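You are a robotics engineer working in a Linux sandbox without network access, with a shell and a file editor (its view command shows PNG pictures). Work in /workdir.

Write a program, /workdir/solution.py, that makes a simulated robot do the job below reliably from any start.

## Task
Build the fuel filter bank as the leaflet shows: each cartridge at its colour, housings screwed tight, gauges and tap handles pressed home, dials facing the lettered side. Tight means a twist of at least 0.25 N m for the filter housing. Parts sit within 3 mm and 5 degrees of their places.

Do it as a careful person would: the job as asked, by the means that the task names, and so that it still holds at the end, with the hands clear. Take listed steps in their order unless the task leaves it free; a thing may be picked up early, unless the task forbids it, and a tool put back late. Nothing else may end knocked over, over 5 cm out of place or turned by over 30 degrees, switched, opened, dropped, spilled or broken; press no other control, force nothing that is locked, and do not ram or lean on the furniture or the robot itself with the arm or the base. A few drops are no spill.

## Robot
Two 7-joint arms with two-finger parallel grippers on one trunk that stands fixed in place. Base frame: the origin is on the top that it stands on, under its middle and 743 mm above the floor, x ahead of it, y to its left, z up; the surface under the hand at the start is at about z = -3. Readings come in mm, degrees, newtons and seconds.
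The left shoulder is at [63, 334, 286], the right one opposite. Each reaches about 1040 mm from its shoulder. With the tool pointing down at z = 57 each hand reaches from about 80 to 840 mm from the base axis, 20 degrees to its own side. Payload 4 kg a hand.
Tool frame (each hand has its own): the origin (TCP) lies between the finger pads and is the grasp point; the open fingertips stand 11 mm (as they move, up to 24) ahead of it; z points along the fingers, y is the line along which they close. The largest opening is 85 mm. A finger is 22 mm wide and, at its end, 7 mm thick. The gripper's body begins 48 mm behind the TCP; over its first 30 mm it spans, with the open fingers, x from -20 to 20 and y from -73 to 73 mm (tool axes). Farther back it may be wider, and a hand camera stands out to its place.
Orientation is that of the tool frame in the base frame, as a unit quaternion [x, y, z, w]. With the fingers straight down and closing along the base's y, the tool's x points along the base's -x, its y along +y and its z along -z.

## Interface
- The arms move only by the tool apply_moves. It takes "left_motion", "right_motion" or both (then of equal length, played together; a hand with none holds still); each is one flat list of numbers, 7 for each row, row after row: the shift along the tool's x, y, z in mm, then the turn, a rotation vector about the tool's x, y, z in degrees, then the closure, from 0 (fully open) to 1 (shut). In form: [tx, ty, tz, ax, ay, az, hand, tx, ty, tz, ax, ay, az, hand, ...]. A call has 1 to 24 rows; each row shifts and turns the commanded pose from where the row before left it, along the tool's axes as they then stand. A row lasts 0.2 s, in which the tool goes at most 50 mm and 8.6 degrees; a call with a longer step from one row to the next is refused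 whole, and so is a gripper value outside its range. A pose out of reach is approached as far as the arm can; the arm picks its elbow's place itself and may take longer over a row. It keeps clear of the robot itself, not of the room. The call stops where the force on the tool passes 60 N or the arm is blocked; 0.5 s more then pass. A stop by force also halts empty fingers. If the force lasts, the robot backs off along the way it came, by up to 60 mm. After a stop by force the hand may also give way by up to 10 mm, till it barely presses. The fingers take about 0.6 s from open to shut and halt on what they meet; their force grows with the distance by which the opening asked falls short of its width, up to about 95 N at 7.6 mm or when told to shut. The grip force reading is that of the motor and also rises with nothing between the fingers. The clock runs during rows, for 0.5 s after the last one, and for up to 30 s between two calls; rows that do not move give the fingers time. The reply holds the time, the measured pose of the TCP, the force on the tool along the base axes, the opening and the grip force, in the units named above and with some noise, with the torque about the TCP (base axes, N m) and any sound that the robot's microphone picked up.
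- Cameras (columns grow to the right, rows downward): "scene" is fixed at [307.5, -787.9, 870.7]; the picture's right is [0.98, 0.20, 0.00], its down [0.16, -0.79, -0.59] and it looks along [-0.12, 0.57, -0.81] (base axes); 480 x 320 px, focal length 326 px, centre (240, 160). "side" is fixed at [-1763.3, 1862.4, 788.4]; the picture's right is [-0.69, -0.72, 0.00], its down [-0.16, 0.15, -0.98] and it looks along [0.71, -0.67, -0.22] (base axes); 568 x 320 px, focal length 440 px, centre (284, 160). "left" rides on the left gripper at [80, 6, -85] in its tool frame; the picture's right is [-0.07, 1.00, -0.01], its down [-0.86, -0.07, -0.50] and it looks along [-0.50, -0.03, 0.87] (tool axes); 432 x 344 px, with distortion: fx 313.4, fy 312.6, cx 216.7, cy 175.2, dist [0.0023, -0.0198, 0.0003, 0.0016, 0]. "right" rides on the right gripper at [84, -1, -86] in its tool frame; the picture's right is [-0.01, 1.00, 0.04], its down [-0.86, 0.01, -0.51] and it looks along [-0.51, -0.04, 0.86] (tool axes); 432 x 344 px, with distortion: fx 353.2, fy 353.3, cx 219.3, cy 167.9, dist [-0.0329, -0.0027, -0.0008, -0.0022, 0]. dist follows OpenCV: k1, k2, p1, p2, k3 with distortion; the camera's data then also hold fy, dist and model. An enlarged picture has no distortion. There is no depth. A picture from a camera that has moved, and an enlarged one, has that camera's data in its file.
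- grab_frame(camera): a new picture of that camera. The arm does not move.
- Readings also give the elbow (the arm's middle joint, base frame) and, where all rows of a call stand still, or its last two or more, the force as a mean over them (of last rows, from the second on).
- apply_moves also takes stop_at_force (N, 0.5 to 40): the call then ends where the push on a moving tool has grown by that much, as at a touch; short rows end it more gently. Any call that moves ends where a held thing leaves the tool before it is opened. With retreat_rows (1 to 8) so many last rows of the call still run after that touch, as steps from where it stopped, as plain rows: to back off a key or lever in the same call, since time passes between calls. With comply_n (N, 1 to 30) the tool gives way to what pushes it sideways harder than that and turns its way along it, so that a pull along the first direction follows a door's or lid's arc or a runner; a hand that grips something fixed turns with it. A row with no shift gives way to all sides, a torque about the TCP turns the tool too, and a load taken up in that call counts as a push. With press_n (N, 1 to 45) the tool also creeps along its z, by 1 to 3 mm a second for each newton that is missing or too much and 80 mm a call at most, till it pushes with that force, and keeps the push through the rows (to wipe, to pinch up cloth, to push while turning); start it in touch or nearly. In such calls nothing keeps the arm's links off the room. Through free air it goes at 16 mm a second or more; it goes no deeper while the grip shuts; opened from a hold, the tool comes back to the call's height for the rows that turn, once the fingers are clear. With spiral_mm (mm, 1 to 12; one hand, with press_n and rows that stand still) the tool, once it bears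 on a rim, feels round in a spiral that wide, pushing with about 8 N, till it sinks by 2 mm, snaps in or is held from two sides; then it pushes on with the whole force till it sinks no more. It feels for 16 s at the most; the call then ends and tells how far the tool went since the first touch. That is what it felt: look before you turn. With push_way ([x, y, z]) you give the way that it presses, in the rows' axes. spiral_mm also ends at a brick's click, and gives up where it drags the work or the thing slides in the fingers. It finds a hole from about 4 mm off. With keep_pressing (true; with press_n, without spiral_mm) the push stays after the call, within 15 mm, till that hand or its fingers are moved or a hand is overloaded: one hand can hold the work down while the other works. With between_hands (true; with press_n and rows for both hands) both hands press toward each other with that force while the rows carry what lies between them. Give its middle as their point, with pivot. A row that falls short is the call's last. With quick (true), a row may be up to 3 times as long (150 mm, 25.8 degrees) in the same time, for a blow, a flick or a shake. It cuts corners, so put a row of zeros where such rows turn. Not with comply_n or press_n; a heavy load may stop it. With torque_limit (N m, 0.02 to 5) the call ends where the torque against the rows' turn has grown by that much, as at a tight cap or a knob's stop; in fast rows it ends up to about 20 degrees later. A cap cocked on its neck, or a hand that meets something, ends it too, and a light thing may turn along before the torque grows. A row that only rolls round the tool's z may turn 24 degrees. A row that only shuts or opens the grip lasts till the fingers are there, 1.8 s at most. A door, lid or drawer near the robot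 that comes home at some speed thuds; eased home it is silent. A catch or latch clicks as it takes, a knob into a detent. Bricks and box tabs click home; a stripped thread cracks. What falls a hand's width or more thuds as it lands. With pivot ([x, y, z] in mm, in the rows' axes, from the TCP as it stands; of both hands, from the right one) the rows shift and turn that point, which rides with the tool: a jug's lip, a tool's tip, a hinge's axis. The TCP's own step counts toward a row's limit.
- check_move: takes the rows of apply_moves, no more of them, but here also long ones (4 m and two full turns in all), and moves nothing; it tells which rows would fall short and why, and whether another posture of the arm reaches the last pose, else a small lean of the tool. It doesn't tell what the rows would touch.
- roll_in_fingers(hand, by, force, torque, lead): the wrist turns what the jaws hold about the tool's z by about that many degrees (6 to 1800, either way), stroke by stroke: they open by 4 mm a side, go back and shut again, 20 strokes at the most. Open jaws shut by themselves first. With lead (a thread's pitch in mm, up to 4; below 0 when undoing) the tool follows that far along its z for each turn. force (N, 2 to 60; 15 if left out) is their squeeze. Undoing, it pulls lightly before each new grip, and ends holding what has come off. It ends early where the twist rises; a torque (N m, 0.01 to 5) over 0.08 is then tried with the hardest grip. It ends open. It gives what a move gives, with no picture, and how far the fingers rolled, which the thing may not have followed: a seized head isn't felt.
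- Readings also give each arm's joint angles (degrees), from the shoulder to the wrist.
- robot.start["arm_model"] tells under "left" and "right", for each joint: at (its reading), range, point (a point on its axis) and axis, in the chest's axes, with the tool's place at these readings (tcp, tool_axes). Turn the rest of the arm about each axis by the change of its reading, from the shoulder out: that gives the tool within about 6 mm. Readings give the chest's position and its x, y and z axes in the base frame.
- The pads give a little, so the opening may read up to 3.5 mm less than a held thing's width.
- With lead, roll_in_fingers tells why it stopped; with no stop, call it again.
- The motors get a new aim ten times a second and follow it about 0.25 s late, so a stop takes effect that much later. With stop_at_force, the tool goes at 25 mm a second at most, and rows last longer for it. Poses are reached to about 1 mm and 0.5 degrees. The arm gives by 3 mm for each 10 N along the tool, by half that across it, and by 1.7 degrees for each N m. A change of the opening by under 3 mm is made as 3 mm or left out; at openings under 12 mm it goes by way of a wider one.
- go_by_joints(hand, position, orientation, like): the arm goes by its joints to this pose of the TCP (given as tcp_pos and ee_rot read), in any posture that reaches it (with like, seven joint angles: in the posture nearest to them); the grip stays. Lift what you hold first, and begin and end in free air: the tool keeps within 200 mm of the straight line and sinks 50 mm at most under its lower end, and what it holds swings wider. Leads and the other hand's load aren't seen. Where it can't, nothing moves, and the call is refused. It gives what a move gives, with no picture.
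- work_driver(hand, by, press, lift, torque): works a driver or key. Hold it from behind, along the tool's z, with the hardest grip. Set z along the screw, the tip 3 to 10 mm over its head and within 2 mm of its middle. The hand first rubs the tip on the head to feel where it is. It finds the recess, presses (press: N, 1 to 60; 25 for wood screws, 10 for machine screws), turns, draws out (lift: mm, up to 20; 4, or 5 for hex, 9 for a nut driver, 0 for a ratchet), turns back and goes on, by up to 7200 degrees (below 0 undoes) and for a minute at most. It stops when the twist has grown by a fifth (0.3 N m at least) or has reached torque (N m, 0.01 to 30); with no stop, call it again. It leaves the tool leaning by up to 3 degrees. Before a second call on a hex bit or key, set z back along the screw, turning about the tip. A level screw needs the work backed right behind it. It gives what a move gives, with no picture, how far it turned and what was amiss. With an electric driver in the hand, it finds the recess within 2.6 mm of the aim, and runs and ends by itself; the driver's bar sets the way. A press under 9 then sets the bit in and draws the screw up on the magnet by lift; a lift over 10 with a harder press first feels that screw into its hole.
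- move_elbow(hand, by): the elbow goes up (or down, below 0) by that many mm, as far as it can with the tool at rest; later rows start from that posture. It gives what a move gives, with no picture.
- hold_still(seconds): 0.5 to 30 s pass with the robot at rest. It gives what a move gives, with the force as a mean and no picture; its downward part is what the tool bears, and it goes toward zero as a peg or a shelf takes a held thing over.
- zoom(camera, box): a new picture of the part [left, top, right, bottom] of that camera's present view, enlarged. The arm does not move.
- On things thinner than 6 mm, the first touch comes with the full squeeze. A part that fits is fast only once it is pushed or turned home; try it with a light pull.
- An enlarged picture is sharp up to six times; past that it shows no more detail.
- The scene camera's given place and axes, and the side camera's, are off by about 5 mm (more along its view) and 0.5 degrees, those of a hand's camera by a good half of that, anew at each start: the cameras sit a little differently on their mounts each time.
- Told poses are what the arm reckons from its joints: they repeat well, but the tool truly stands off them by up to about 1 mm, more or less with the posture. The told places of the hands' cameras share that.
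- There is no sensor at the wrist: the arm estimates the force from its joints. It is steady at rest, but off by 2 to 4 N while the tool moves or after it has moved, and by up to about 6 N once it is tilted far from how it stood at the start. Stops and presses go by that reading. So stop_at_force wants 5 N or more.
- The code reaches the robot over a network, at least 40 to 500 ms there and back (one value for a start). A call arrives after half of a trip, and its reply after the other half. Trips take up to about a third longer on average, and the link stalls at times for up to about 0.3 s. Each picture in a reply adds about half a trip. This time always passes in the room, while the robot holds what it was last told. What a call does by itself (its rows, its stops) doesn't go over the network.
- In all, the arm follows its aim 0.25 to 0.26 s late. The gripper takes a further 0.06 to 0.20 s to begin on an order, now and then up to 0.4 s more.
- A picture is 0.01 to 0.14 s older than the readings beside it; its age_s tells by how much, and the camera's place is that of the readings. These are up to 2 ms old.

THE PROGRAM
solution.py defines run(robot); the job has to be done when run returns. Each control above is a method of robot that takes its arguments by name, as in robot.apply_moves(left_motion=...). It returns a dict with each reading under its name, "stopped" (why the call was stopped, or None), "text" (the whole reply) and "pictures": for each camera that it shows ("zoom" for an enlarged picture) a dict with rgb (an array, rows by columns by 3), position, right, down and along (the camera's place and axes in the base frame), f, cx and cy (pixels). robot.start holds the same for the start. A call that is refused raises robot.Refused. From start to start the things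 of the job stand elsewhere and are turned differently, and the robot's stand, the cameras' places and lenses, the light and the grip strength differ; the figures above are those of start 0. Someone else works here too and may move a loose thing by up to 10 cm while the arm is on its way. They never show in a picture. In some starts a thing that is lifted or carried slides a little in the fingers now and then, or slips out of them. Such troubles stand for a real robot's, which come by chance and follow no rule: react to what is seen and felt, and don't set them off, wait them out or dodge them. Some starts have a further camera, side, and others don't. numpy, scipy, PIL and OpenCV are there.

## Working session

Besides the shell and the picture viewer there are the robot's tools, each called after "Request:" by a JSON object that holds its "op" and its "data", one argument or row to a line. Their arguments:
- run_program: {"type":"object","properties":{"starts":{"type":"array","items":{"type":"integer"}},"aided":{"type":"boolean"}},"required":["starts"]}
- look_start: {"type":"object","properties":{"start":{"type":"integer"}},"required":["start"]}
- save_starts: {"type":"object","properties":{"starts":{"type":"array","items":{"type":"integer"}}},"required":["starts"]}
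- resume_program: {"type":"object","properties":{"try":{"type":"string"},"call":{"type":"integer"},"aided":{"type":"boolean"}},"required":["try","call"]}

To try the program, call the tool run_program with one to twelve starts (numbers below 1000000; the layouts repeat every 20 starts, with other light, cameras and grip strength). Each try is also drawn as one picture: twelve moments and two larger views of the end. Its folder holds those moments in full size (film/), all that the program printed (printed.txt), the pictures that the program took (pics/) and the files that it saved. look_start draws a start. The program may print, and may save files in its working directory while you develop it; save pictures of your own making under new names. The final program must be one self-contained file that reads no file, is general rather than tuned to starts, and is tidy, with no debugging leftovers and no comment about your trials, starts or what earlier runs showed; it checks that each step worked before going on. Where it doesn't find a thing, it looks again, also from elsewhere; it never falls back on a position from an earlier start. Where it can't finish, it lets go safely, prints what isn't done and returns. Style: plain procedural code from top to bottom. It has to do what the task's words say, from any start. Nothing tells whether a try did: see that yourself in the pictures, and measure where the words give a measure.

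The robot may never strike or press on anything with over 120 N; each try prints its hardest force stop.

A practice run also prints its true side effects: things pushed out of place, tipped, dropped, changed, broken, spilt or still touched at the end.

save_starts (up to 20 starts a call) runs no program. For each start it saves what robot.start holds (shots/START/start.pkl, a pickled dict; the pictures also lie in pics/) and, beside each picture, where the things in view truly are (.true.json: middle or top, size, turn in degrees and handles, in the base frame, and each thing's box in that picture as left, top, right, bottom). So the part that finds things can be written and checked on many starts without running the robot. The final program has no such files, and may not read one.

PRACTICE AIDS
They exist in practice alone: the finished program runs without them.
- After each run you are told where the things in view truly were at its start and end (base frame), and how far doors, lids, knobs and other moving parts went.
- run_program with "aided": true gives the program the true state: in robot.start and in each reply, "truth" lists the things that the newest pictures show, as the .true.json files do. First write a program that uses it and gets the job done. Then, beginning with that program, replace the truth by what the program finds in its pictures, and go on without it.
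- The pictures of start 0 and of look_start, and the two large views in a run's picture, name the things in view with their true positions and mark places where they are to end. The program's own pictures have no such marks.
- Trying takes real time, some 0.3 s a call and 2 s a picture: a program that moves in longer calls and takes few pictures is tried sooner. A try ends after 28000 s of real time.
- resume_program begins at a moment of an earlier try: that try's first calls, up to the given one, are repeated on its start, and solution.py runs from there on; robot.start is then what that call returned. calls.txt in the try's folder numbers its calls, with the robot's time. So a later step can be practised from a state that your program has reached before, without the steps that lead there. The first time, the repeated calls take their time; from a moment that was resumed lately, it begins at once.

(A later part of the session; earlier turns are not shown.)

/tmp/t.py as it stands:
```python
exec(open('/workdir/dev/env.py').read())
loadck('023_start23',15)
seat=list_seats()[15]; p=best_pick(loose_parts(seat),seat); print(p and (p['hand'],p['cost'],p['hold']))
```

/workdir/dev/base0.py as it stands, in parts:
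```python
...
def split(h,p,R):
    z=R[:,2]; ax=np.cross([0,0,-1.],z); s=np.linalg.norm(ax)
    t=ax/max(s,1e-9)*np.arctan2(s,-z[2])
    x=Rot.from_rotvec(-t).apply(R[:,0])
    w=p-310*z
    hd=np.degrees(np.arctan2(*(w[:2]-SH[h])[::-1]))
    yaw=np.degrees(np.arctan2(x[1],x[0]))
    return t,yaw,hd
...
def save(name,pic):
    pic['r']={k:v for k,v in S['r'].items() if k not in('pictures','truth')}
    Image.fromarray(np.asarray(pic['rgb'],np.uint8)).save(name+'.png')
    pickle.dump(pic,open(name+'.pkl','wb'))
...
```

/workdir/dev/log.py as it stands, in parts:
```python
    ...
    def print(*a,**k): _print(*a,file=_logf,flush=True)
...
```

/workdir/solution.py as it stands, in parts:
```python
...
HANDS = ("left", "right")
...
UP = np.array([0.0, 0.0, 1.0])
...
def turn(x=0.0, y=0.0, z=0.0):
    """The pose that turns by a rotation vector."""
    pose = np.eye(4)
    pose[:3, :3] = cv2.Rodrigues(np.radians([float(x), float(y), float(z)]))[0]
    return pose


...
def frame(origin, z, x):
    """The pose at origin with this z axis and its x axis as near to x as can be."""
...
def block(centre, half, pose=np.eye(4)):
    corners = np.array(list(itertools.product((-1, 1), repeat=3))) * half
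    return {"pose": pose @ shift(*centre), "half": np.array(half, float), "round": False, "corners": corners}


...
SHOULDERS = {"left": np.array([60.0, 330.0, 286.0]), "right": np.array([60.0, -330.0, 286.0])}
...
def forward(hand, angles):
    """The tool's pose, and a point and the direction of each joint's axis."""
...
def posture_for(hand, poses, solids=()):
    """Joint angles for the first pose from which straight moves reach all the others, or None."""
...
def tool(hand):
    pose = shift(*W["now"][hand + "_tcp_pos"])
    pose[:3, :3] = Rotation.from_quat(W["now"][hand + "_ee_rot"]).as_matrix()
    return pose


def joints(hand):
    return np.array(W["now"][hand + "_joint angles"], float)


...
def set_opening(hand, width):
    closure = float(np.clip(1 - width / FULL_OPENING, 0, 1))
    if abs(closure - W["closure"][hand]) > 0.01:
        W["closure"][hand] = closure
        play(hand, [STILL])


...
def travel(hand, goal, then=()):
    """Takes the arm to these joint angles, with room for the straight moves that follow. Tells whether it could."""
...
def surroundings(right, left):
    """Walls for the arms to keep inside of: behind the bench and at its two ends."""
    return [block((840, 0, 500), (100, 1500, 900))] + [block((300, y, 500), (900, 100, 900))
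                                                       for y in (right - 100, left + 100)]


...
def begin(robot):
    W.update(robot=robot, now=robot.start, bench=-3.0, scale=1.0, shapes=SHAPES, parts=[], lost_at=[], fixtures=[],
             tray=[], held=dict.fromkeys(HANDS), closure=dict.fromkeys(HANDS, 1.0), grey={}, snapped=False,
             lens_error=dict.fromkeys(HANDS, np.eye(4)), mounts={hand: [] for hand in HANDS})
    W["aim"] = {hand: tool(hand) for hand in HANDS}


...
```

```bash
cd /workdir && cat src/p3_move.py; cat dev/env.py; cat dev/e7.py; cat dev/e11.py; cat dev/mk.sh
```

```text
# ---------------------------------------------------------------- the arms' geometry

UPPER_ARM, FOREARM, WRIST_TO_TCP, LINK_RADIUS = 420.8, 314.3, 309.6, 50.0
JOINT_MARGINS = np.array([8, 6, 8, 2.5, 8, 5, 6])

# Joints 2 to 6 of an arm that is drawn in.
TUCKED, UPRIGHT = (-20.0, 0, 105, 0, 90), (0.0, 0, 92, 0, 88)


def forward(hand, angles):
    """The tool's pose, and a point and the direction of each joint's axis."""
    model = W["robot"].start["arm_model"][hand]
    pose, points, axes = shift(*W["robot"].start["chest position"]), [], []
    for point, axis, angle in zip(np.array(model["point"]), np.array(model["axis"]), angles - np.array(model["at"])):
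        points.append(apply(pose, point))
        axes.append(pose[:3, :3] @ axis)
        step = turn(*axis * angle)
        step[:3, 3] = point - step[:3, :3] @ point
        pose = pose @ step
    return pose @ frame(model["tcp"], model["tool_axes"][2], model["tool_axes"][0]), np.array(points), np.array(axes)


def within_limits(hand, angles, share=1.0):
    low, high = np.array(W["robot"].start["arm_model"][hand]["range"]).T
    return bool(np.all((angles > low + share * JOINT_MARGINS) & (angles < high - share * JOINT_MARGINS)))


def reach_from(hand, angles, pose):
    """The joint angles that the arm comes to when it goes from these to the pose, or None."""
    for _ in range(25):
        now, points, axes = forward(hand, angles)
        miss = np.r_[pose[:3, 3] - now[:3, 3], 300 * np.radians(turn_of(pose @ inv(now)))]
        if norm(miss) < 0.3:
            return angles if within_limits(hand, angles) else None
        slope = np.vstack([np.cross(axes, now[:3, 3] - points).T, 300 * axes.T])
        change = np.degrees(slope.T @ np.linalg.solve(slope @ slope.T + 25 * np.eye(6), miss))
        angles = angles + change * min(1, 12 / np.abs(change).max())
    return None


def rough_postures(hand, pose):
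    """Joint angles that about reach the pose with the elbow up, the easiest first."""
    span = pose[:3, 3] - WRIST_TO_TCP * pose[:3, 2] - SHOULDERS[hand]
    if not 240 < norm(span) < UPPER_ARM + FOREARM - 12:
        return []
    side = 1 if hand == "left" else -1
    out = (UPPER_ARM ** 2 - FOREARM ** 2 + span @ span) / (2 * norm(span))
    found = []
    for swivel, lean, flip in itertools.product(range(-60, 61, 12), (1, -1), (1, -1)):
        elbow = apply(frame((0, 0, 0), span, UP) @ turn(z=swivel), (np.sqrt(UPPER_ARM ** 2 - out ** 2), 0, out))
        angles, axes = [], np.eye(4)
        for limb, sign in ((unit(elbow), lean), (unit(span - elbow), 1), (pose[:3, 2], flip)):
            local = limb @ axes[:3, :3]
            angles += [heading(sign * local), sign * np.degrees(np.arccos(np.clip(local[2], -1, 1)))]
            axes = axes @ turn(z=angles[-2]) @ turn(y=angles[-1])
        angles = np.array(angles + [heading(-pose[:3, 0] @ axes[:3, :3])]) * (-side, 1, side, 1, side, 1, side)
        if within_limits(hand, angles, 0.0):
            cramped = max(0, 25 - abs(angles[5])) + 12 * (flip < 0) + max(0, abs(angles[6]) - 150)
            found.append((abs(swivel) + 0.3 * (abs(angles[2]) + abs(angles[4])) + 2 * cramped, angles))
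    return [angles for _, angles in sorted(found, key=lambda item: item[0])]


def link_points(hand, angles):
    """Points along the middle of the upper arm and the forearm."""
    points = forward(hand, angles)[1]
    return np.vstack([np.linspace(points[1], points[3], 9)[3:], np.linspace(points[3], points[5], 7)[1:]])


def link(a, b):
    return rod(LINK_RADIUS, -45, norm(b - a) + 45, frame(a, b - a, (0.6, 0.8, 0.01)))


def arm_shape(hand, angles):
    """The upper arm, the forearm, the hand and what it holds."""
    pose, points, _ = forward(hand, angles)
    links = [link(points[1], points[3]), link(points[3], points[5])]
    return links + placed(hand_shape(opening(hand)) + load_shape(hand), pose)


def load_shape(hand):
    part = W["held"][hand]
    return shape_of(part, part["in_hand"]) if part else []


def arm_clearance(hand, angles, tool_points, solids, limit):
    """How far the arm, with these points riding on its tool, stays from the solids and the bench."""
    points = apply(forward(hand, angles)[0], tool_points)
    return min(clearance(points, solids, limit), points[:, 2].min() - W["bench"],
               clearance(link_points(hand, angles), solids, limit + LINK_RADIUS) - LINK_RADIUS)


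def folds_onto_itself(hand, angles, gap=12):
    pose, points, _ = forward(hand, angles)
    return clearance(apply(pose, hand_skin(60)), [link(points[1], points[3])], gap) < gap


def posture_for(hand, poses, solids=()):
    """Joint angles for the first pose from which straight moves reach all the others, or None."""
    solids = STAND + W["fixtures"] + list(solids)
    for angles in rough_postures(hand, poses[0])[:6]:
        chain = []
        for pose in poses:
            angles = reach_from(hand, angles, pose)
            if angles is None or clearance(link_points(hand, angles), solids, 99) < LINK_RADIUS + 25:
                break
            if folds_onto_itself(hand, angles, 20):
                break
            chain.append(angles)
        else:
            return chain[0]
    return None


# ---------------------------------------------------------------- moving

STILL = np.zeros(6)


class Setback(Exception):
    """A step did not work out."""


class Refusal(Setback):
    """The robot would not do a call."""


def require(condition, trouble):
    if not condition:
        raise Setback(trouble)


def call(control, **arguments):
    try:
        reply = getattr(W["robot"], control)(**arguments)
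    except W["robot"].Refused as refusal:
        raise Refusal(str(refusal)) from None
    W["now"] = {**W["now"], **reply}
    W["snapped"] = W["snapped"] or "snap" in reply["text"]
    return reply


def tool(hand):
    pose = shift(*W["now"][hand + "_tcp_pos"])
    pose[:3, :3] = Rotation.from_quat(W["now"][hand + "_ee_rot"]).as_matrix()
    return pose


def joints(hand):
    return np.array(W["now"][hand + "_joint angles"], float)


def opening(hand):
    return W["now"][hand + "_gripper_width"]


def is_holding(hand):
    """Whether something keeps the fingers wider than they were told to be."""
    return opening(hand) > FULL_OPENING * (1 - W["closure"][hand]) + 0.7


def play(hand, steps, **options):
    """Plays rows of shift and turn with the grip as it was last set."""
    rows = [float(value) for step in steps for value in (*step, W["closure"][hand])]
    return call("apply_moves", **{hand + "_motion": rows}, **options)


def set_opening(hand, width):
    closure = float(np.clip(1 - width / FULL_OPENING, 0, 1))
    if abs(closure - W["closure"][hand]) > 0.01:
        W["closure"][hand] = closure
        play(hand, [STILL])


def glide(hand, pose, pace=30.0, spin=7.0, **options):
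    """Moves the tool straight, by at most pace mm and spin degrees a row. Tells why it was stopped, if it was."""
    start = W["aim"][hand]
    count = int(max(norm(pose[:3, 3] - start[:3, 3]) / pace, norm(turn_of(inv(start) @ pose)) / spin)) + 1
    way = [blend(start, pose, share) for share in np.linspace(0, 1, count + 1)]
    steps = [np.r_[(inv(a) @ b)[:3, 3], turn_of(inv(a) @ b)] for a, b in zip(way, way[1:])]
    for first in range(0, count, 24):
        stopped = play(hand, steps[first:first + 24], **options)["stopped"]
        if stopped:
            break
    W["aim"][hand] = tool(hand) if stopped else pose
    return stopped


def glide_freely(hand, pose, pace=30.0, within=2.0):
    """Moves the tool through free air, and makes up for what it falls short."""
    for _ in range(3):
        stopped = glide(hand, pose, pace)
        require(not stopped, f"the {hand} arm was stopped ({stopped})")
        if within < 2:
            pause()
        miss = inv(pose) @ tool(hand)
        if max(norm(miss[:3, 3]), norm(turn_of(miss))) < within:
            return
        require(norm(W["now"][hand + "_ft_force"]) < 14, f"the {hand} hand touches something")
        W["aim"][hand] = blend(pose, tool(hand), 1 if norm(miss[:3, 3]) > 2 else 0.7)
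    require(norm(miss[:3, 3]) < 3, f"the {hand} hand did not get there")


def settle(hand, pose):
    glide_freely(hand, pose, 15, within=0.6)


def feel_to(hand, pose, pace=5.0):
    """Moves the tool slowly, till it is there or touches something. Tells whether it touched."""
    return bool(glide(hand, pose, pace, stop_at_force=8))


def sunk(hand, depth):
    """The arm's aim, set so far below the height at which the tool stands."""
    return shift(z=tool(hand)[2, 3] - depth - W["aim"][hand][2, 3]) @ W["aim"][hand]


def press(hand, newtons, **options):
    """Pushes straight down. The arm's aim then lies below the tool by as much as the arm gives."""
    if newtons > 35:
        press(hand, newtons - 20)
    reply = play(hand, [STILL] * 6, press_n=newtons, push_way=(-tool(hand)[2, :3]).tolist(), **options)
    W["aim"][hand] = tool(hand) if reply["stopped"] else sunk(hand, 0.4 * newtons)


def joint_steps(start, goal):
    return np.linspace(start, goal, 2 + int(np.abs(goal - start) @ (11, 11, 8, 9, 6, 6, 2) / 22))


def find_route(hand, goal, other_at=None):
    """Joint angles to pass through, so that the arm gets to the goal clear of everything; or None."""
    start = joints(hand)
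    solids = obstacles() + arm_shape(OTHER[hand], joints(OTHER[hand]) if other_at is None else other_at)
    points = np.vstack([hand_skin(round(opening(hand)))] + [skin([solid]) for solid in load_shape(hand)])
    gaps = [arm_clearance(hand, end, points, solids, 32) for end in (start, goal)]
    if gaps[1] < 1:
        return None
    room = min(gaps) - 0.2 * abs(min(gaps)) - 0.5
    sides = []
    for end in (start, goal):
        pose = forward(hand, end)[0]
        near = [reach_from(hand, end, away) for away in (pose @ shift(z=-90), shift(z=130) @ pose)]
        first = np.clip(end[0] - end[2], -160, 160)
        raised, tucked = np.r_[first, UPRIGHT[:3], end[4:]], np.r_[first, TUCKED, end[6]]
        sides.append([angles for angles in near if angles is not None] + [raised, tucked])
    stops = [start] + sides[0] + sides[1][::-1] + [goal]

    @functools.cache
    def is_free(a, b, gap):
        return all(arm_clearance(hand, angles, points, solids, 32) > gap and not folds_onto_itself(hand, angles)
                   for angles in joint_steps(stops[a], stops[b])[1:-1])

    routes = [(0, *between, len(stops) - 1) for count in range(len(stops) - 1)
              for between in itertools.combinations(range(1, len(stops) - 1), count)]
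    routes.sort(key=lambda route: sum(norm(stops[a] - stops[b]) + 15 for a, b in zip(route, route[1:])))
    for gap, route in itertools.product((room, min(room, 12)), routes):
        if all(is_free(a, b, gap) for a, b in zip(route, route[1:])):
            return [stops[i] for i in route[1:]]
    return None


def go_leg(hand, goal, halvings=3):
    """Goes to these joint angles. A leg that the robot declines is halved, and a short one is made by rows."""
    pose = forward(hand, goal)[0]
    try:
        stopped = call("go_by_joints", hand=hand, position=pose[:3, 3].tolist(), like=goal.tolist(),
                       orientation=Rotation.from_matrix(pose[:3, :3]).as_quat().tolist())["stopped"]
        W["aim"][hand] = tool(hand) if stopped else pose
    except Refusal:
        if halvings:
            go_leg(hand, (joints(hand) + goal) / 2, halvings - 1)
            return go_leg(hand, goal, halvings - 1)
        stopped = glide(hand, pose)
        if apart(tool(hand), pose) > 5:
            raise
    require(not stopped, f"the {hand} arm was stopped ({stopped})")


def swing(hand, goal):
    """Goes straight in joint space, in legs that are short enough to keep the tool near a straight line."""
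    way = np.array([forward(hand, angles)[0][:3, 3] for angles in np.linspace(joints(hand), goal, 9)])
    bulge = max(norm(way - np.linspace(way[0], way[-1], 9)).max(), 4 * (way[[0, -1], 2].min() - way[:, 2].min()))
    for angles in np.linspace(joints(hand), goal, 2 + int(np.sqrt(bulge / 120)))[1:]:
        go_leg(hand, angles)


def follow(hand, route):
    """Takes the arm along a route. Tells whether there was one and the robot agreed to it."""
    try:
        for angles in route or ():
            swing(hand, angles)
    except Refusal:
        return False
    return bool(route)


def parkings(hand, firsts=(-50, -90, -10, -130, 30)):
    return [np.r_[first, bends, joints(hand)[6]] for bends in (TUCKED, UPRIGHT) for first in firsts]


def make_room(hand, postures, wanted=80):
    """Tucks the other arm away if it is nearer than wanted to any of these postures of this one."""
    other = OTHER[hand]
    solids = [solid for angles in postures for solid in arm_shape(hand, angles)]

    def gap(angles):
        return arm_clearance(other, angles, hand_skin(round(opening(other))), solids, wanted)

    if not W["held"][other] and gap(joints(other)) < wanted:
        for goal in sorted(parkings(other), key=gap, reverse=True):
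            if gap(goal) < gap(joints(other)) + 5 or follow(other, find_route(other, goal)):
                return


def travel(hand, goal, then=()):
    """Takes the arm to these joint angles, with room for the straight moves that follow. Tells whether it could."""
    ahead = [goal] + [angles for pose in then if (angles := reach_from(hand, goal, pose)) is not None]
    make_room(hand, ahead + list(np.linspace(joints(hand), goal, 6)[1:-1]))
    other, route = OTHER[hand], find_route(hand, goal)
    for parked in () if route or W["held"][other] else parkings(other):
        if find_route(hand, goal, parked) and follow(other, find_route(other, parked)):
            return follow(hand, find_route(hand, goal, parked))
    return follow(hand, route)


# ---------------------------------------------------------------- looking

def tool_in_camera(hand):
    return inv(W["lens_error"][hand]) @ np.mean(W["mounts"][hand], axis=0)


def look(hand, points=None, margin=8.0):
    """A view from a hand's camera: all it sees, or enlarged round some points."""
    if points is None:
        picture = call("grab_frame", camera=hand)["pictures"][hand]
    else:
        lens = W["robot"].start["pictures"][hand]
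        size = np.array(np.shape(lens["rgb"])[1::-1])
        local = apply(tool_in_camera(hand) @ inv(tool(hand)), points)
        uv = pixels({"centre": np.array([lens["cx"], lens["cy"]]), "f": lens["f"]}, local)
        half = np.ptp(uv, axis=0) / 2 + margin * lens["f"] / max(local[:, 2].min(), 50)
        half = size * np.clip((half / size).max(), 1 / 12, 1 / 2)
        middle = np.clip((uv.min(0) + uv.max(0)) / 2, half, size - half)
        box = [int(round(edge)) for edge in (*(middle - half), *(middle + half))]
        picture = call("zoom", camera=hand, box=box)["pictures"]["zoom"]
    view = make_view(hand, picture)
    W["mounts"][hand].append(inv(view["told"]) @ tool(hand))
    view["fingers"] = hand_shape(opening(hand))[6:]
    view["arms"] = arm_shape(hand, joints(hand))[:1] + arm_shape(OTHER[hand], joints(OTHER[hand]))[:18]
    return view


def screens_in(view, solids=()):
    """The robot's own parts and some further solids, in the frame of the view's camera."""
    eye = inv(eye_of(view))
    screens = placed(view["fingers"], tool_in_camera(view["hand"]))
    for solid in placed(view["arms"] + list(solids), eye):
        centre, radius = solid["pose"][:3, 3], norm(solid["half"])
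        if centre[2] < 2 * radius or in_picture(view, pixels(view, centre), -1.5 * radius * view["f"] / centre[2]):
            screens.append(solid)
    return screens


def pause():
    call("hold_still", seconds=0.5)


def aim_camera(hand, target, away, leans=(0, 15, 30), spins=range(0, 360, 30), bearings=range(0, 360, 45)):
    """Points a hand's camera at the target from about so far away. Tells whether it could."""
    options = []
    for lean in leans:
        for bearing, spin in itertools.product(bearings if lean else (0,), spins):
            line = (turn(z=bearing) @ turn(y=lean))[:3, 2]
            pose = frame(target + away * line, -line, turn(z=spin)[:3, 0]) @ tool_in_camera(hand)
            options.append((2 * abs(lean - leans[0]) + slant(pose) + 0.3 * norm(turn_of(inv(tool(hand)) @ pose)), pose))
    busy = arm_shape(OTHER[hand], joints(OTHER[hand])) if W["held"][OTHER[hand]] else []
    solids = obstacles() + busy
    for _, pose in sorted(options, key=lambda option: option[0]):
        eye = (pose @ inv(tool_in_camera(hand)))[:3, 3]
        if slant(pose) > 62 or clearance(apply(pose, hand_skin(85)), solids, 30) < 30:
            continue
        angles = posture_for(hand, [pose], busy)
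        if angles is None or any(hides(s, target[None], eye, 15)[0] for s in STAND + arm_shape(hand, angles)[:1]):
            continue
        if not travel(hand, angles):
            break
        set_opening(hand, FULL_OPENING)
        pause()
        return True
    return False


def slant(pose):
    """How far the tool is from pointing straight down."""
    return np.degrees(np.arccos(np.clip(-pose[2, 2], -1, 1)))


import glob
for f in sorted(glob.glob('/workdir/src/p*.py'))+['/workdir/dev/dbg.py']: exec(compile(open(f).read(),f,'exec'))
def note(*a): pass
note_part=note
def loadview(f):
    v=L(f); tone = cv2.GaussianBlur(20 * np.sqrt(v['rgb'].astype(np.float32) + 10), (0, 0), 0.9)
    v['slopes']=[cv2.Sobel(tone, cv2.CV_32F, *d) / 8 for d in ((1, 0), (0, 1))]; v['size']=np.array(v['rgb'].shape[1::-1]); return v
class Rb: pass
def loadrun(r):
    d=glob.glob(f'/workdir/runs/{r}')[0]; robot=Rb(); robot.start=L(d+'/start.pkl'); W.clear()
    W.update(robot=robot,now=robot.start,bench=-3.,held={h:None for h in HANDS},closure={h:0. for h in HANDS},lens_error={h:np.eye(4) for h in HANDS},shapes=SHAPES,scale=1.,parts=[],fixtures=[])
    V=[loadview(f) for f in sorted(glob.glob(d+'/views/*.pkl'))]
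    W['mounts']={h:[inv(v['told'])@v['tool'] for v in V if v['hand']==h] for h in HANDS}
    return V
def log(*a): print('  LOG',*a) if os.environ.get('V') else None
def loadck(r,k):
    d=f'/workdir/runs/{r}'; robot=Rb(); robot.start=L(d+'/start.pkl'); W.clear(); W.update(L(f'{d}/ck_{k}.pkl')); W.update(robot=robot,now={**robot.start,**W.get('now0',{})})
    if 'floors' in W:
        W['bank_tops']=W['floors'][:2]; W['fixtures']=[s for s in W['fixtures'] if not any(s is t for t in W['tray'])]
_fill=fill; _run=run
def fill(seat):
    if seat['attempts']==1: W['k']=W.get('k',-1)+1; print('SEAT',W['k'],sort_of(seat),'wall',round(time.time()-T0)); checkpoint(str(W['k']))
    return _fill(seat)
def run(robot):
    global T0; T0=time.time()
    if os.path.exists('/workdir/dev/resume.txt') and robot.start['t']>1:
        d,k=open('/workdir/dev/resume.txt').read().split()
        W.update(L(f'/workdir/runs/{d}/ck_{k}.pkl')); st=L(f'/workdir/runs/{d}/start.pkl'); pickle.dump(st,open('start.pkl','wb'))
        W.update(robot=robot,now={**st,**robot.start},k=int(k)-1); robot.start=st
        seats=build(list_seats()[int(k):])
        stand_clear(); print('LEFT',len(seats))
    else:
        pickle.dump({k:v for k,v in robot.start.items()},open('start.pkl','wb')); _run(robot)
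    _print(''.join(l for l in open('log.txt') if l.startswith(('Setback','Not','The','No ','Look','LEFT'))), 'wall',round(time.time()-T0),'MB',__import__('resource').getrusage(0).ru_maxrss//1024)
_fill=fill; _run=run
def fill(seat):
    if seat['attempts']==1: W['k']=W.get('k',-1)+1; print('SEAT',W['k'],sort_of(seat),'wall',round(time.time()-T0)); checkpoint(str(W['k']))
    return _fill(seat)
def run(robot):
    global T0; T0=time.time()
    if os.path.exists('/workdir/dev/resume.txt') and robot.start['t']>1:
        d,k=open('/workdir/dev/resume.txt').read().split()
        W.update(L(f'/workdir/runs/{d}/ck_{k}.pkl')); st=L(f'/workdir/runs/{d}/start.pkl'); pickle.dump(st,open('start.pkl','wb'))
        W.update(robot=robot,now={**st,**robot.start},k=int(k)-1); robot.start=st
        seats=build(list_seats()[int(k):])
        stand_clear(); print('LEFT',len(seats))
    else:
        pickle.dump({k:v for k,v in robot.start.items()},open('start.pkl','wb')); _run(robot)
    _print(''.join(l for l in open('log.txt') if l.startswith(('Setback','Not','The','No ','Look','LEFT'))), 'wall',round(time.time()-T0),'MB',__import__('resource').getrusage(0).ru_maxrss//1024)
_pick_up=pick_up; _hand_over=hand_over
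def _plan():
    if 'drops' not in W:
        g=np.random.default_rng(int(abs(W['bank'][1,3])*1000))
        W['drops']={int(k+g.integers(n)):(g.random()<0.5,g.uniform(-30,30,2)) for k,n in ((0,3),(3,3),(6,3),(9,3),(12,3),(15,2),(17,2))}
    return W['drops'].get(W['k'])
def _drop(hand):
    p=W['held'][hand]; late,off=W['drops'].pop(W['k']); w=FULL_OPENING*(1-W['closure'][hand])
    glide(hand,shift(*off)@W['aim'][hand]); print('Look: DROP',p['kind'],np.round(held_pose(hand)[:3,3]))
    set_opening(hand,min(85,opening(hand)+12)); pause(); set_opening(hand,w); raise Setback('dropped')
def pick_up(plan,wary):
    _pick_up(plan,wary); d=_plan()
    if d and plan['part']['seat'] and (plan['hold']['top'] or not d[0]): _drop(plan['hand'])
def hand_over(giver):
    _hand_over(giver)
    if _plan(): _drop(OTHER[giver])
#!/bin/bash
# mk.sh exp.py [fake]: builds solution.py from src + dev add-ons + experiment
cd /workdir
if [ "$2" = fake ]; then mkdir -p /tmp/f; (echo FAKE=1; cat src/p*.py dev/dbg.py dev/log.py dev/fake.py dev/seed0.py $1; echo 'run(Fake(0))') > /tmp/f/t.py; cd /tmp/f; python3 t.py
else cat src/p*.py dev/dbg.py dev/log.py dev/seed0.py $1 > solution.py; fi
```

```bash
cd /workdir && cat dev/raw.py; cat dev/t_col.py | head -30; cat dev/log.py; python3 - <<'EOF'
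import glob,os,json,numpy as np
from PIL import Image, ImageDraw
P=np.array([110,-290,5.])
fs=sorted(glob.glob('/workdir/runs/052_start31337/pics/*.json'),key=lambda f:int(os.path.basename(f).split('_')[0]))
ims=[]
for f in fs:
    n=int(os.path.basename(f).split('_')[0])
    if n<650: continue
    j=json.load(open(f))
    if not ims and n<656: print(j.keys())
    d=P-np.array(j['position']); z=d@j['along']; u=j['cx']+j['f']*(d@j['right'])/z; v=j['cy']+j['f']*(d@j['down'])/z
    if z>0 and 0<u<432 and 0<v<343:
        s=110*j['f']/z
        i=Image.open(f[:-5]+'.png').convert('RGB').crop((int(u-s),int(v-s),int(u+s),int(v+s))).resize((300,300),Image.LANCZOS)
        ImageDraw.Draw(i).text((2,2),os.path.basename(f),fill=(255,255,0)); ims.append(i)
W=Image.new('RGB',(1500,300*((len(ims)+4)//5)))
for k,i in enumerate(ims): W.paste(i,(k%5*300,k//5*300))
W.save('/tmp/m.png'); print(len(ims))
EOF
```

```text
import numpy as np
from scipy.spatial.transform import Rotation as R
h='left'
def show(tag,r):
    print(tag,r['t'],r[h+'_tcp_pos'],r[h+'_ft_force'],r[h+'_ft_torque'],r[h+'_gripper_width'],r[h+'_grasp_force'],r.get('stopped'))
def tr(robot):
    r=robot.grab_frame(camera=h)
    print('     ',[(t['name'][:4],t['centre'],t['tilt'],t['yaw']) for t in r.get('truth',[]) if ('tube' in t['name'] or 'fine' in t['name']) and t['centre'][1]<-20])
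c=1-(32.7*1.04-2.5)/85.2
def mv(robot,tag,rows,**k):
    r=robot.apply_moves(left_motion=[float(x) for x in rows],**k); show(tag,r); tr(robot); return r
exec(open('dev/env.py').read())
import collections
for r in ['012_start22','012_start26','013_start39','013_start31','013_start20','013_start21']:
    V=[v for v in loadrun(r) if v['f']<400]; T={(t['name'],round(t['centre'][0]/8),round(t['centre'][1]/8)):t for t in L(f'runs/{r}/truth.pkl')}
    if r[-2:]=='22': print(set(t['name'] for t in T.values()))
    S=collections.defaultdict(list)
    for v in V:
        lg=np.log(cv2.GaussianBlur(v['rgb'].astype('f'),(0,0),.8)+8); F=np.dstack([lg[...,0]-lg[...,1],lg[...,2]-lg[...,1],lg[...,1]])
        m=np.median(F[:200].reshape(-1,3),0); S['bench '+v['hand']].append(m); F=F-m
        for t in T.values():
            c=np.array(t['centre']); n=t['name']; top=t['foot_top_z'][1]
            circ=lambda r,z: [(c[0]+r*np.cos(a),c[1]+r*np.sin(a),z) for a in np.arange(0,6.2,.8)]
            d=turn(z=t['yaw'])[:3,0]
            P={'ring':circ(max(t['size'])/2-2.4,top),'tube':circ(7.5,top),'cartr':circ(13,top),'plug':circ(11,top-10),'housing':[c+a*d+(0,0,20) for a in(-38,38)],'gauge':circ(5,top),'handle':circ(3,top-3),'board':circ(90,top-17)}
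            for k,p in P.items():
                if k in n and not(k=='housing' and c[2]>35):
                    uv=project(v,np.array(p))
                    if in_picture(v,uv,10).all() and uv[:,1].max()<190: S[n].append(np.median(sample(F,uv[None])[0],0))
    print(r,' | '.join(f"{k[:11]} {np.median(x,0)}±{np.abs(x-np.median(x,0)).mean(0)}".replace('0.','.').replace('  ',' ') for k,x in sorted(S.items())))
# ---- dev logging
if not globals().get('FAKE'):
    _logf=open('log.txt','w'); _print=print
    def print(*a,**k): _print(*a,file=_logf,flush=True)
_call=call; W['n']=0
def call(control,**a):
    t=time.time()
    try: r=_call(control,**a)
    except Exception as e:
        print('   REFUSED',control,e,np.round(a.get('like',0)),np.round(a.get('position',0))); raise
    W['n']+=1
    if control not in('zoom','grab_frame','check_move'):
        h=a.get('hand') or ('left' if 'left_motion' in a else 'right' if 'right_motion' in a else W.get('lasth','left')); W['lasth']=h
        ex=' | '.join(l for l in r['text'].split('\n') if not l.startswith(('t:','left_','right_','chest','left joints','right joints')))
        o={k:v for k,v in a.items() if k not in('left_motion','right_motion','hand','position','orientation','like')}
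        print(f"   #{W['n']} t{r['t']} {control[:5]} {h[0]} {o or ''} p{r[h+'_tcp_pos']} F{r[h+'_ft_force']} M{r[h+'_ft_torque']} w{r[h+'_gripper_width']} g{r[h+'_grasp_force']}",('STOP '+r['stopped']) if r['stopped'] else '',ex,flush=True)
    return r
_look=look
def look(hand,*a,**k):
    v=_look(hand,*a,**k); v['n']=W['n']
    os.makedirs('views',exist_ok=True)
    pickle.dump({**{k:x for k,x in v.items() if k!='slopes'},'tool':tool(hand),'opening':opening(hand)},open(f"views/{W['n']:04d}.pkl",'wb'))
    return v
def note(what,terms,values,shares):
    print('  FIT',what,np.round(values,2),np.round(shares,2))
    os.makedirs('fits',exist_ok=True); W['nf']=W.get('nf',0)+1
    s,v,wh,sc=terms[-1]
    Image.fromarray(draw(v,[(s,wh(values),sc)],1,f"{W['n']} {what} {shares[-1]:.2f}")).save(f"fits/{W['n']:04d}_{W['nf']%1000:03d}_{what.replace(' ','')}.png")
def note_part(what,part,v,pose,share):
    os.makedirs('fits',exist_ok=True)
    pickle.dump((part,pose),open(f"views/{v['n']:04d}.part",'wb'))
    Image.fromarray(draw(v,[(W['shapes'][part['kind']],inv(eye_of(v))@pose,screens_in(v,beside(part)))],1,f"     {what} {share:.2f}")).save(f"fits/{W['n']:04d}_{what.replace(' ','')}.png")
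def checkpoint(name):
    pickle.dump({**{k:v for k,v in W.items() if k not in('robot','now')},'now0':{k:v for k,v in W['now'].items() if k!='pictures'}},open(f'ck_{name}.pkl','wb')); print('CHECKPOINT',name,'call',W['n'])
def truth(kind=''):
    r=call('grab_frame',camera='scene')
    for t in r.get('truth',[]):
        if kind in t['name']: print('  TRUE',t['name'],t['centre'],apply(inv(W['bank']),t['centre']),t['yaw'],t['tilt'],t['foot_top_z'])
def log(*a): print('  LOG',*a)
dict_keys(['position', 'right', 'down', 'along', 'f', 'cx', 'cy', 'fy', 'dist', 'model', 'age_s'])
14
```

View /tmp/m.png

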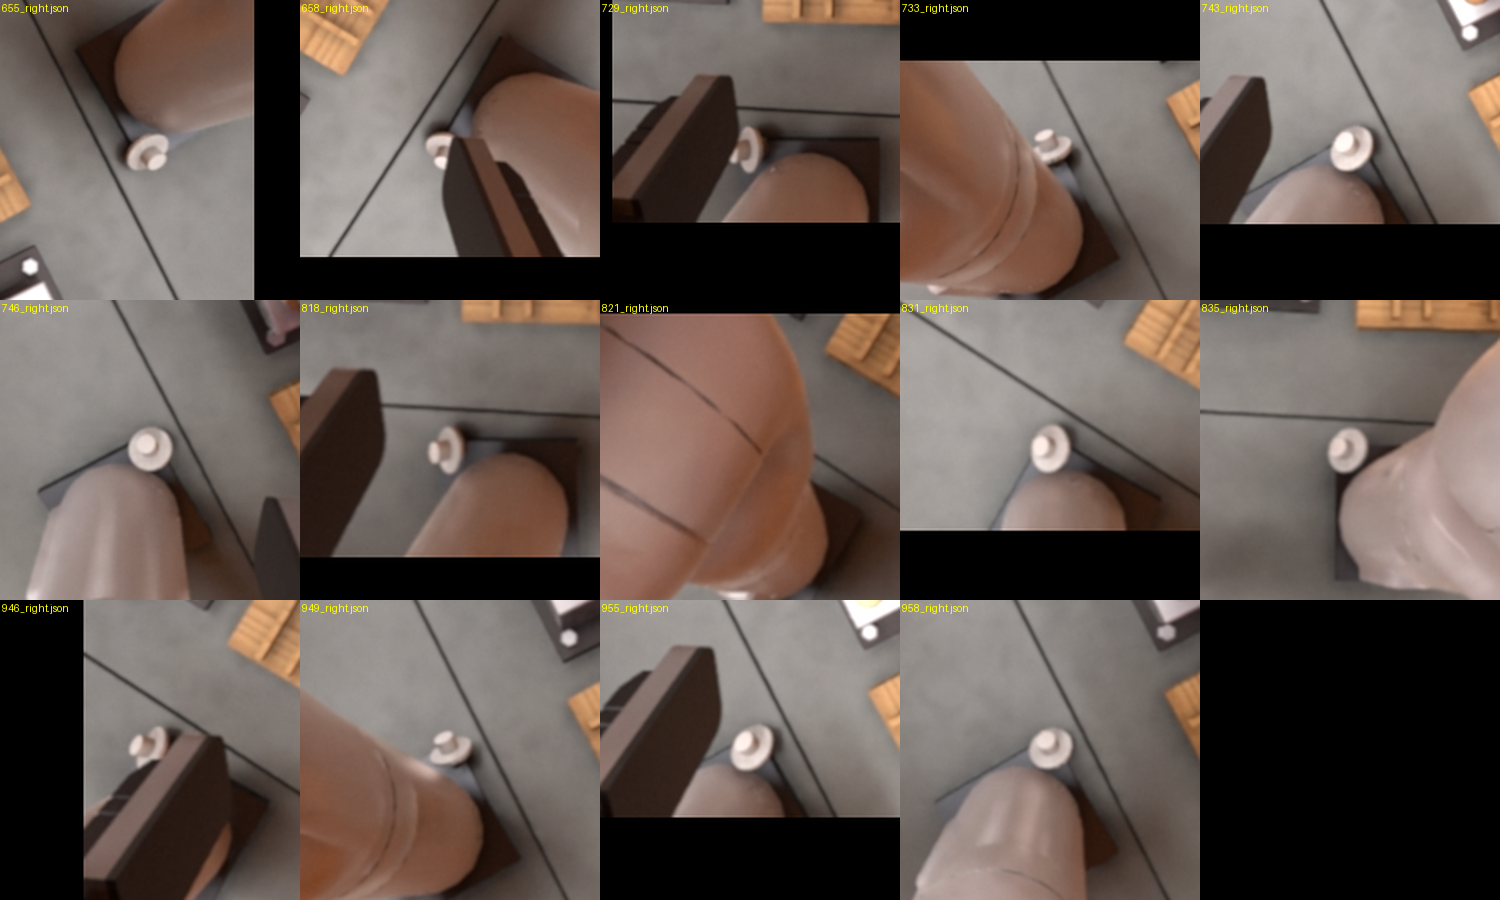

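```bash
cd /workdir && cat > dev/e13.py <<'EOF'
def run(robot):
    begin(robot); W['fixtures']=[block((500,0,20),(400,1000,50)), block((750, 0, 130), (200, 1000, 140))]+surroundings(-800,800)
    _print([np.round(forward(h,joints(h))[1][:2],1) for h in HANDS])
    c=SHOULDERS['right']
    for hand,bear,tilt,w in (('right',20,45,40),('right',20,-30,40),('right',20,45,0),('left',45,45,40),('left',45,-30,40),('left',45,45,0)):
        out=turn(z=bear)[:3,0]
        z=-out*np.sin(np.radians(abs(tilt)))-UP*np.cos(np.radians(tilt))
        pose=frame(np.r_[c[:2],100]+150*out,z,-out*np.sign(tilt))
        a=posture_for(hand,[pose])
        if a is None or not travel(hand,a): _print(hand,bear,tilt,'no posture',a); continue
        set_opening(hand,w)
        step=np.r_[-5*out@tool(hand)[:3,:3],0,0,0,W['closure'][hand]]
        r=robot.check_move(**{hand+'_motion':[float(x) for x in np.tile(step,22)]})
        _print(hand,bear,tilt,w,r['text'][:420])
EOF
bash dev/mk.sh dev/e13.py
```

```text
(no output)
```

Request:
{"op": "run_program", "data": {
  "starts": [17],
  "aided": true
}}

```text
start 17: the program ran to its end; ended at 63 s after 21 calls; force stops 0; side effects: none; picture: runs/053_start17/film.png
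truly, at the start (base frame, mm): seal ring middle [240.0, -340.0, 12.0], turned 79.0 degrees; core tube middle [395.0, -351.0, 36.0], turned -138.0 degrees; coarse cartridge middle [352.0, 367.0, 26.0], turned -146.0 degrees; end plug middle [205.0, -577.0, 6.0], turned 125.0 degrees; seal ring middle [233.0, -413.0, 12.0], turned -102.0 degrees; core tube middle [418.0, -389.0, 36.0], turned -70.0 degrees; medium cartridge middle [441.0, 222.0, 26.0], turned 124.0 degrees; end plug middle [321.0, -396.0, 16.0], turned 11.0 degrees; seal ring middle [232.0, -486.0, 12.0], turned 90.0 degrees; core tube middle [434.0, -476.0, 36.0], turned -173.0 degrees; fine cartridge middle [301.0, 111.0, 26.0], turned -135.0 degrees; end plug middle [142.0, -431.0, 6.0], turned 76.0 degrees; filter housing middle [469.0, 347.0, 17.0], turned 6.0 degrees; filter housing middle [573.0, 229.0, 17.0], turned -173.0 degrees; filter housing middle [443.0, 57.0, 17.0], turned 10.0 degrees; pressure gauge middle [455.0, -422.0, 8.0], turned 99.0 degrees
truly, at the end (base frame, mm): seal ring middle [240.0, -340.0, 12.0], turned 79.0 degrees; core tube middle [395.0, -351.0, 36.0], turned -138.0 degrees; coarse cartridge middle [352.0, 367.0, 26.0], turned -146.0 degrees; end plug middle [205.0, -577.0, 6.0], turned 125.0 degrees; seal ring middle [233.0, -413.0, 12.0], turned -102.0 degrees; core tube middle [418.0, -389.0, 36.0], turned -70.0 degrees; medium cartridge middle [441.0, 222.0, 26.0], turned 124.0 degrees; end plug middle [321.0, -396.0, 16.0], turned 11.0 degrees; seal ring middle [232.0, -486.0, 12.0], turned 90.0 degrees; core tube middle [434.0, -476.0, 36.0], turned -173.0 degrees; fine cartridge middle [301.0, 111.0, 26.0], turned -135.0 degrees; end plug middle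 [142.0, -431.0, 6.0], turned 76.0 degrees; filter housing middle [469.0, 347.0, 17.0], turned 6.0 degrees; filter housing middle [573.0, 229.0, 17.0], turned -173.0 degrees; filter housing middle [443.0, 57.0, 17.0], turned 10.0 degrees; pressure gauge middle [455.0, -422.0, 8.0], turned 99.0 degrees
[array([[ 60. , 330. , 157.4],
       [ 62.8, 334.6, 285.7]]), array([[  60. , -330. ,  157.4],
       [  64.2, -333.4,  285.7]])]
right 20 45 40 right hand would fall short: row 16, 17, 18, 19, 20, 21, 22 (row 16: the arm would meet the robot's body; short by 5.0 mm and 0.0 degrees; no clear posture reaches the last pose from here)
right 20 -30 40 right hand would fall short: row 16, 17, 18, 19, 20, 21, 22 (row 16: the arm would meet the robot's body; short by 5.0 mm and 0.0 degrees; no clear posture reaches the last pose from here)
right 20 45 0 right hand would fall short: row 15, 16, 17, 18, 19, 20, 21, 22 (row 15: the arm would meet the robot's body; short by 5.0 mm and 0.0 degrees; no clear posture reaches the last pose from here)
left 45 45 40 left hand would fall short: row 16, 17, 18, 19, 20, 21, 22 (row 16: the arm would meet the robot's body; short by 5.0 mm and 0.0 degrees; no clear posture reaches the last pose from here)
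left 45 -30 40 left hand would fall short: row 16, 17, 18, 19, 20, 21, 22 (row 16: the arm would meet the robot's body; short by 4.0 mm and 0.0 degrees; no clear posture reaches the last pose from here)
left 45 45 0 left hand would fall short: row 15, 16, 17, 18, 19, 20, 21, 22 (row 15: the arm would meet the robot's body; short by 5.0 mm and 0.0 degrees; no clear posture reaches the last pose from here)
```

```bash
cd /workdir && cp dev/solution_050.py solution.py; grep -n "STAND" src/*.py; ls -d runs/*/ck_0.pkl | awk -F/ '{print $2}' | tail -60 | tr '\n' ' '; sed -n 1,135p src/p6_hand.py
```

```text
src/p1_shapes.py:57:STAND = ([rod(57, -10, 90), block((-10, 0, 105), (100, 37, 27)),
src/p1_shapes.py:135:    return STAND + W["fixtures"] + W["tray"] + [solid for part in parts for solid in shape_of(part)]
src/p3_move.py:99:    solids = STAND + W["fixtures"] + list(solids)
src/p3_move.py:382:        if angles is None or any(hides(s, target[None], eye, 15)[0] for s in STAND + arm_shape(hand, angles)[:1]):
src/p4a_scan.py:39:    for solid in screens_in(view, STAND + list(screens)):
src/p4b_find.py:17:    terms = [(shape, view, lambda values, eye=inv(eye_of(view)): eye @ moved(values), screens_in(view, STAND))
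src/p4b_find.py:82:              screens_in(view, STAND)) for view in showing(views, BANK_EDGES, bank, 0.25)]
024_start36 024_start37 026_start33 026_start35 026_start36 026_start38 026_start39 026_start40 026_start42 026_start44 026_start48 030_start41 030_start43 030_start45 030_start46 030_start47 030_start49 030_start50 030_start51 030_start59 031_start45 033_start52 033_start53 033_start54 033_start56 033_start57 033_start58 033_start64 033_start65 033_start71 040_start103 040_start106 040_start109 040_start111 040_start116 040_start117 040_start118 040_start119 046_start108 046_start110 046_start112 046_start113 046_start115 046_start124 046_start126 047_start140 047_start141 047_start142 047_start143 047_start145 047_start147 047_start149 047_start151 049_start128 049_start148 049_start160 049_start161 049_start163 049_start166 049_start175 

# ---------------------------------------------------------------- picking up, handing over, putting down

# How much narrower than a part the fingers are told to be, which sets the force of the grip.
SQUEEZE = {"ring": 3, "tube": 3, "cartridge": 2.5, "plug": 4, "housing": 4, "handle": 8, "gauge": 8}


def held_pose(hand):
    return tool(hand) @ W["held"][hand]["in_hand"]


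def present_hold(part):
    return dict(part["hold"], pose=inv(part["in_hand"]))


def fit_in_hand(hand, own, aside=()):
    """The held part's pose in the tool's frame, by the hand's own view and views from aside, and how well it fits."""
    part, pads = W["held"][hand], (0, 0, tip_reach(opening(hand)) - 6)
    shape = W["shapes"][part["kind"]]

    def pose_at(values):
        return nudge(part["in_hand"], values, pads)

    def seen_from(view, solids, screens=()):
        at = inv(eye_of(view)) @ tool(hand)
        return solids, view, lambda values: at @ shift(*values[6:]) @ pose_at(values), screens_in(view, screens)

    terms = [(shape, own, lambda values: tool_in_camera(hand) @ pose_at(values),
              placed(own["fingers"], tool_in_camera(hand)))] + [seen_from(view, shape) for view in aside]
    if part["kind"] == "gauge" and part["hold"]["top"]:
        # Only the stem tells how far the round body has pivoted between the pads, so it counts double.
        terms += 2 * [seen_from(view, shape[:2], shape_of(part, held_pose(hand))[2:]) for view in aside]
    firm, slid = np.array([(1.5, 0.4, 2, 1, 3, 1, 0.4, 0.4, 0.4), (5, 0.4, 6, 1, 12, 1, 0.4, 0.4, 0.4)])
    if part["kind"] == "ring":
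        firm[:4] = slid[:4] = 4, 0.6, 3, 8
    trials = [(firm, FINE, STILL, 0), (firm, WIDE, STILL, 0.03)]
    trials += [(slid, WIDE, (off, 0, ahead, 0, tilt, 0), 0.15)
               for tilt, ahead, off in itertools.product((0, 12, -12, 25, -25), (0, 5, 11, -5), (0, 6, -6))]
    best, pose = -1, None
    for spread, reaches, guess, handicap in trials:
        if best < 0.85 - handicap:
            values, shares = fit(terms, spread, reaches, (*guess, 0, 0, 0))
            if np.mean(shares) - handicap > best:
                best, pose = np.mean(shares) - handicap, pose_at(values)
                kept = values, shares
    note("in hand", terms, *kept)
    return pose, best


def measure_in_hand(hand, also=np.zeros((0, 3)), doubtful=False):
    """Measures how the held part sits in the fingers; in doubt the other hand looks too.

    Returns the hand's own view, which also shows the further points.
    """
    part = W["held"][hand]
    pause()
    require(is_holding(hand), f"the {part['kind']} slipped out")
    corners = corners_of(shape_of(part, held_pose(hand)))
    view = look(hand, np.vstack([corners, also]), 16)
    pose, share = fit_in_hand(hand, view)
    if doubtful or share < 0.5 or norm((pose - part["in_hand"])[:3, 3]) > (8 if part["kind"] == "ring" else 3):
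        aside = view_of(corners.mean(0), 280, points=corners, margin=20, leans=(60, 72, 48),
                        bearings=heading(tool(hand)[:3, 1]) + BOTH_SIDES)
        make_room(hand, [joints(hand)], 200)
        require(is_holding(hand), f"the {part['kind']} slipped out")
        pose, share = fit_in_hand(hand, view, aside)
    require(share > 0.42, f"the {part['kind']} is not clearly seen in the fingers")
    part["in_hand"] = pose
    return view


def take(hand, part, hold):
    """Closes in on a part from where the hand waits and grips it. Backs off again if that fails."""
    waiting, goal = W["aim"][hand], part["pose"] @ hold["pose"]
    if not (feel_to(hand, goal @ shift(z=-30)) or feel_to(hand, goal)):
        settle(hand, goal)
    if apart(tool(hand), goal) < 2.5:
        if part["kind"] == "ring":
            feel_to(hand, shift(z=-2.2) @ W["aim"][hand], 1)
            glide(hand, sunk(hand, 0.4))
            log("ring depth", np.round(tool(hand)[:3, 3] - goal[:3, 3], 1))
        set_opening(hand, hold["width"] - SQUEEZE[part["kind"]])
        if is_holding(hand) and opening(hand) < hold["width"] + 3.5:
            part.update(hold=hold, in_hand=inv(tool(hand)) @ part["pose"])
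            part["in_hand"][1, 3] = inv(hold["pose"])[1, 3]
            W["held"] = {hand: part, OTHER[hand]: None}
            return
        set_opening(hand, hold["open"])
    glide_freely(hand, waiting, 15)
    raise Setback(f"the {hand} hand missed the {part['kind']}")


def clings(hand, ring):
    """Whether a ring that was let go is seen to hang on the inner finger."""
    ring = dict(ring, pose=tool(hand) @ ring["in_hand"])
    pause()
    view = look(hand, corners_of(shape_of(ring)))
    _, share = refine(ring, [view], (1, 1, 2, 5, 2, 0.01), WIDE)
    note_part("clings", ring, view, _, share)
    log("clings", round(share, 2), np.round(_[:3, 3] - ring["pose"][:3, 3], 1))
    return share > 0.55


def strip_off(hand, ring):
    """Gets a clinging ring off the finger by nudging it against a side of the bank, just above the bench."""
    if ring["done"]:
        ring["done"], ring["seat"]["part"] = False, None
    scale, grip = W["scale"], inv(ring["in_hand"])
    grip = turn(z=90 - heading(-ring["in_hand"][1, 3] * grip[:3, 1])) @ grip
    lying = [solid for part in loose_parts() if part is not ring for solid in shape_of(part)]
    points = np.vstack([hand_skin(round(opening(hand))), skin(shape_of(ring, ring["in_hand"]))])
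    for x, spin in itertools.product((0, 38, -38, 76, -76, 114, -114), (0, 180)):
        place = W["bank"] @ turn(z=spin) @ shift(x * scale, 68 * scale, (7.5 - BANK_HEIGHT) * scale)
        way = [place @ shift(0, y, z) @ grip for y, z in ((4, APPROACH), (4, 0), (-12, 0), (-12, APPROACH))]
        if clearance(place[None, :3, 3], lying, 35) < 35 or clearance(apply(way[1], points), obstacles(ring), 1) < 1:
            continue
        angles = posture_for(hand, way)
        if angles is None:
            continue
        require(travel(hand, angles, way[1:]), f"the {hand} arm has no clear way")
        if not feel_to(hand, way[1]):
            feel_to(hand, way[2], 2)
        glide_freely(hand, way[3], 15)
        ring.update(pose=place @ shift(z=-5), tried=[])
        if not clings(hand, ring):
            return
    forget(ring)


def let_go(hand, hold):
    """Opens the fingers and draws the hand back."""
    part, W["held"][hand], width = W["held"][hand], None, opening(hand)
    set_opening(hand, min(hold["open"], hold["width"] + 12))
    glide_freely(hand, tool(hand) @ shift(z=-APPROACH), 15)
```

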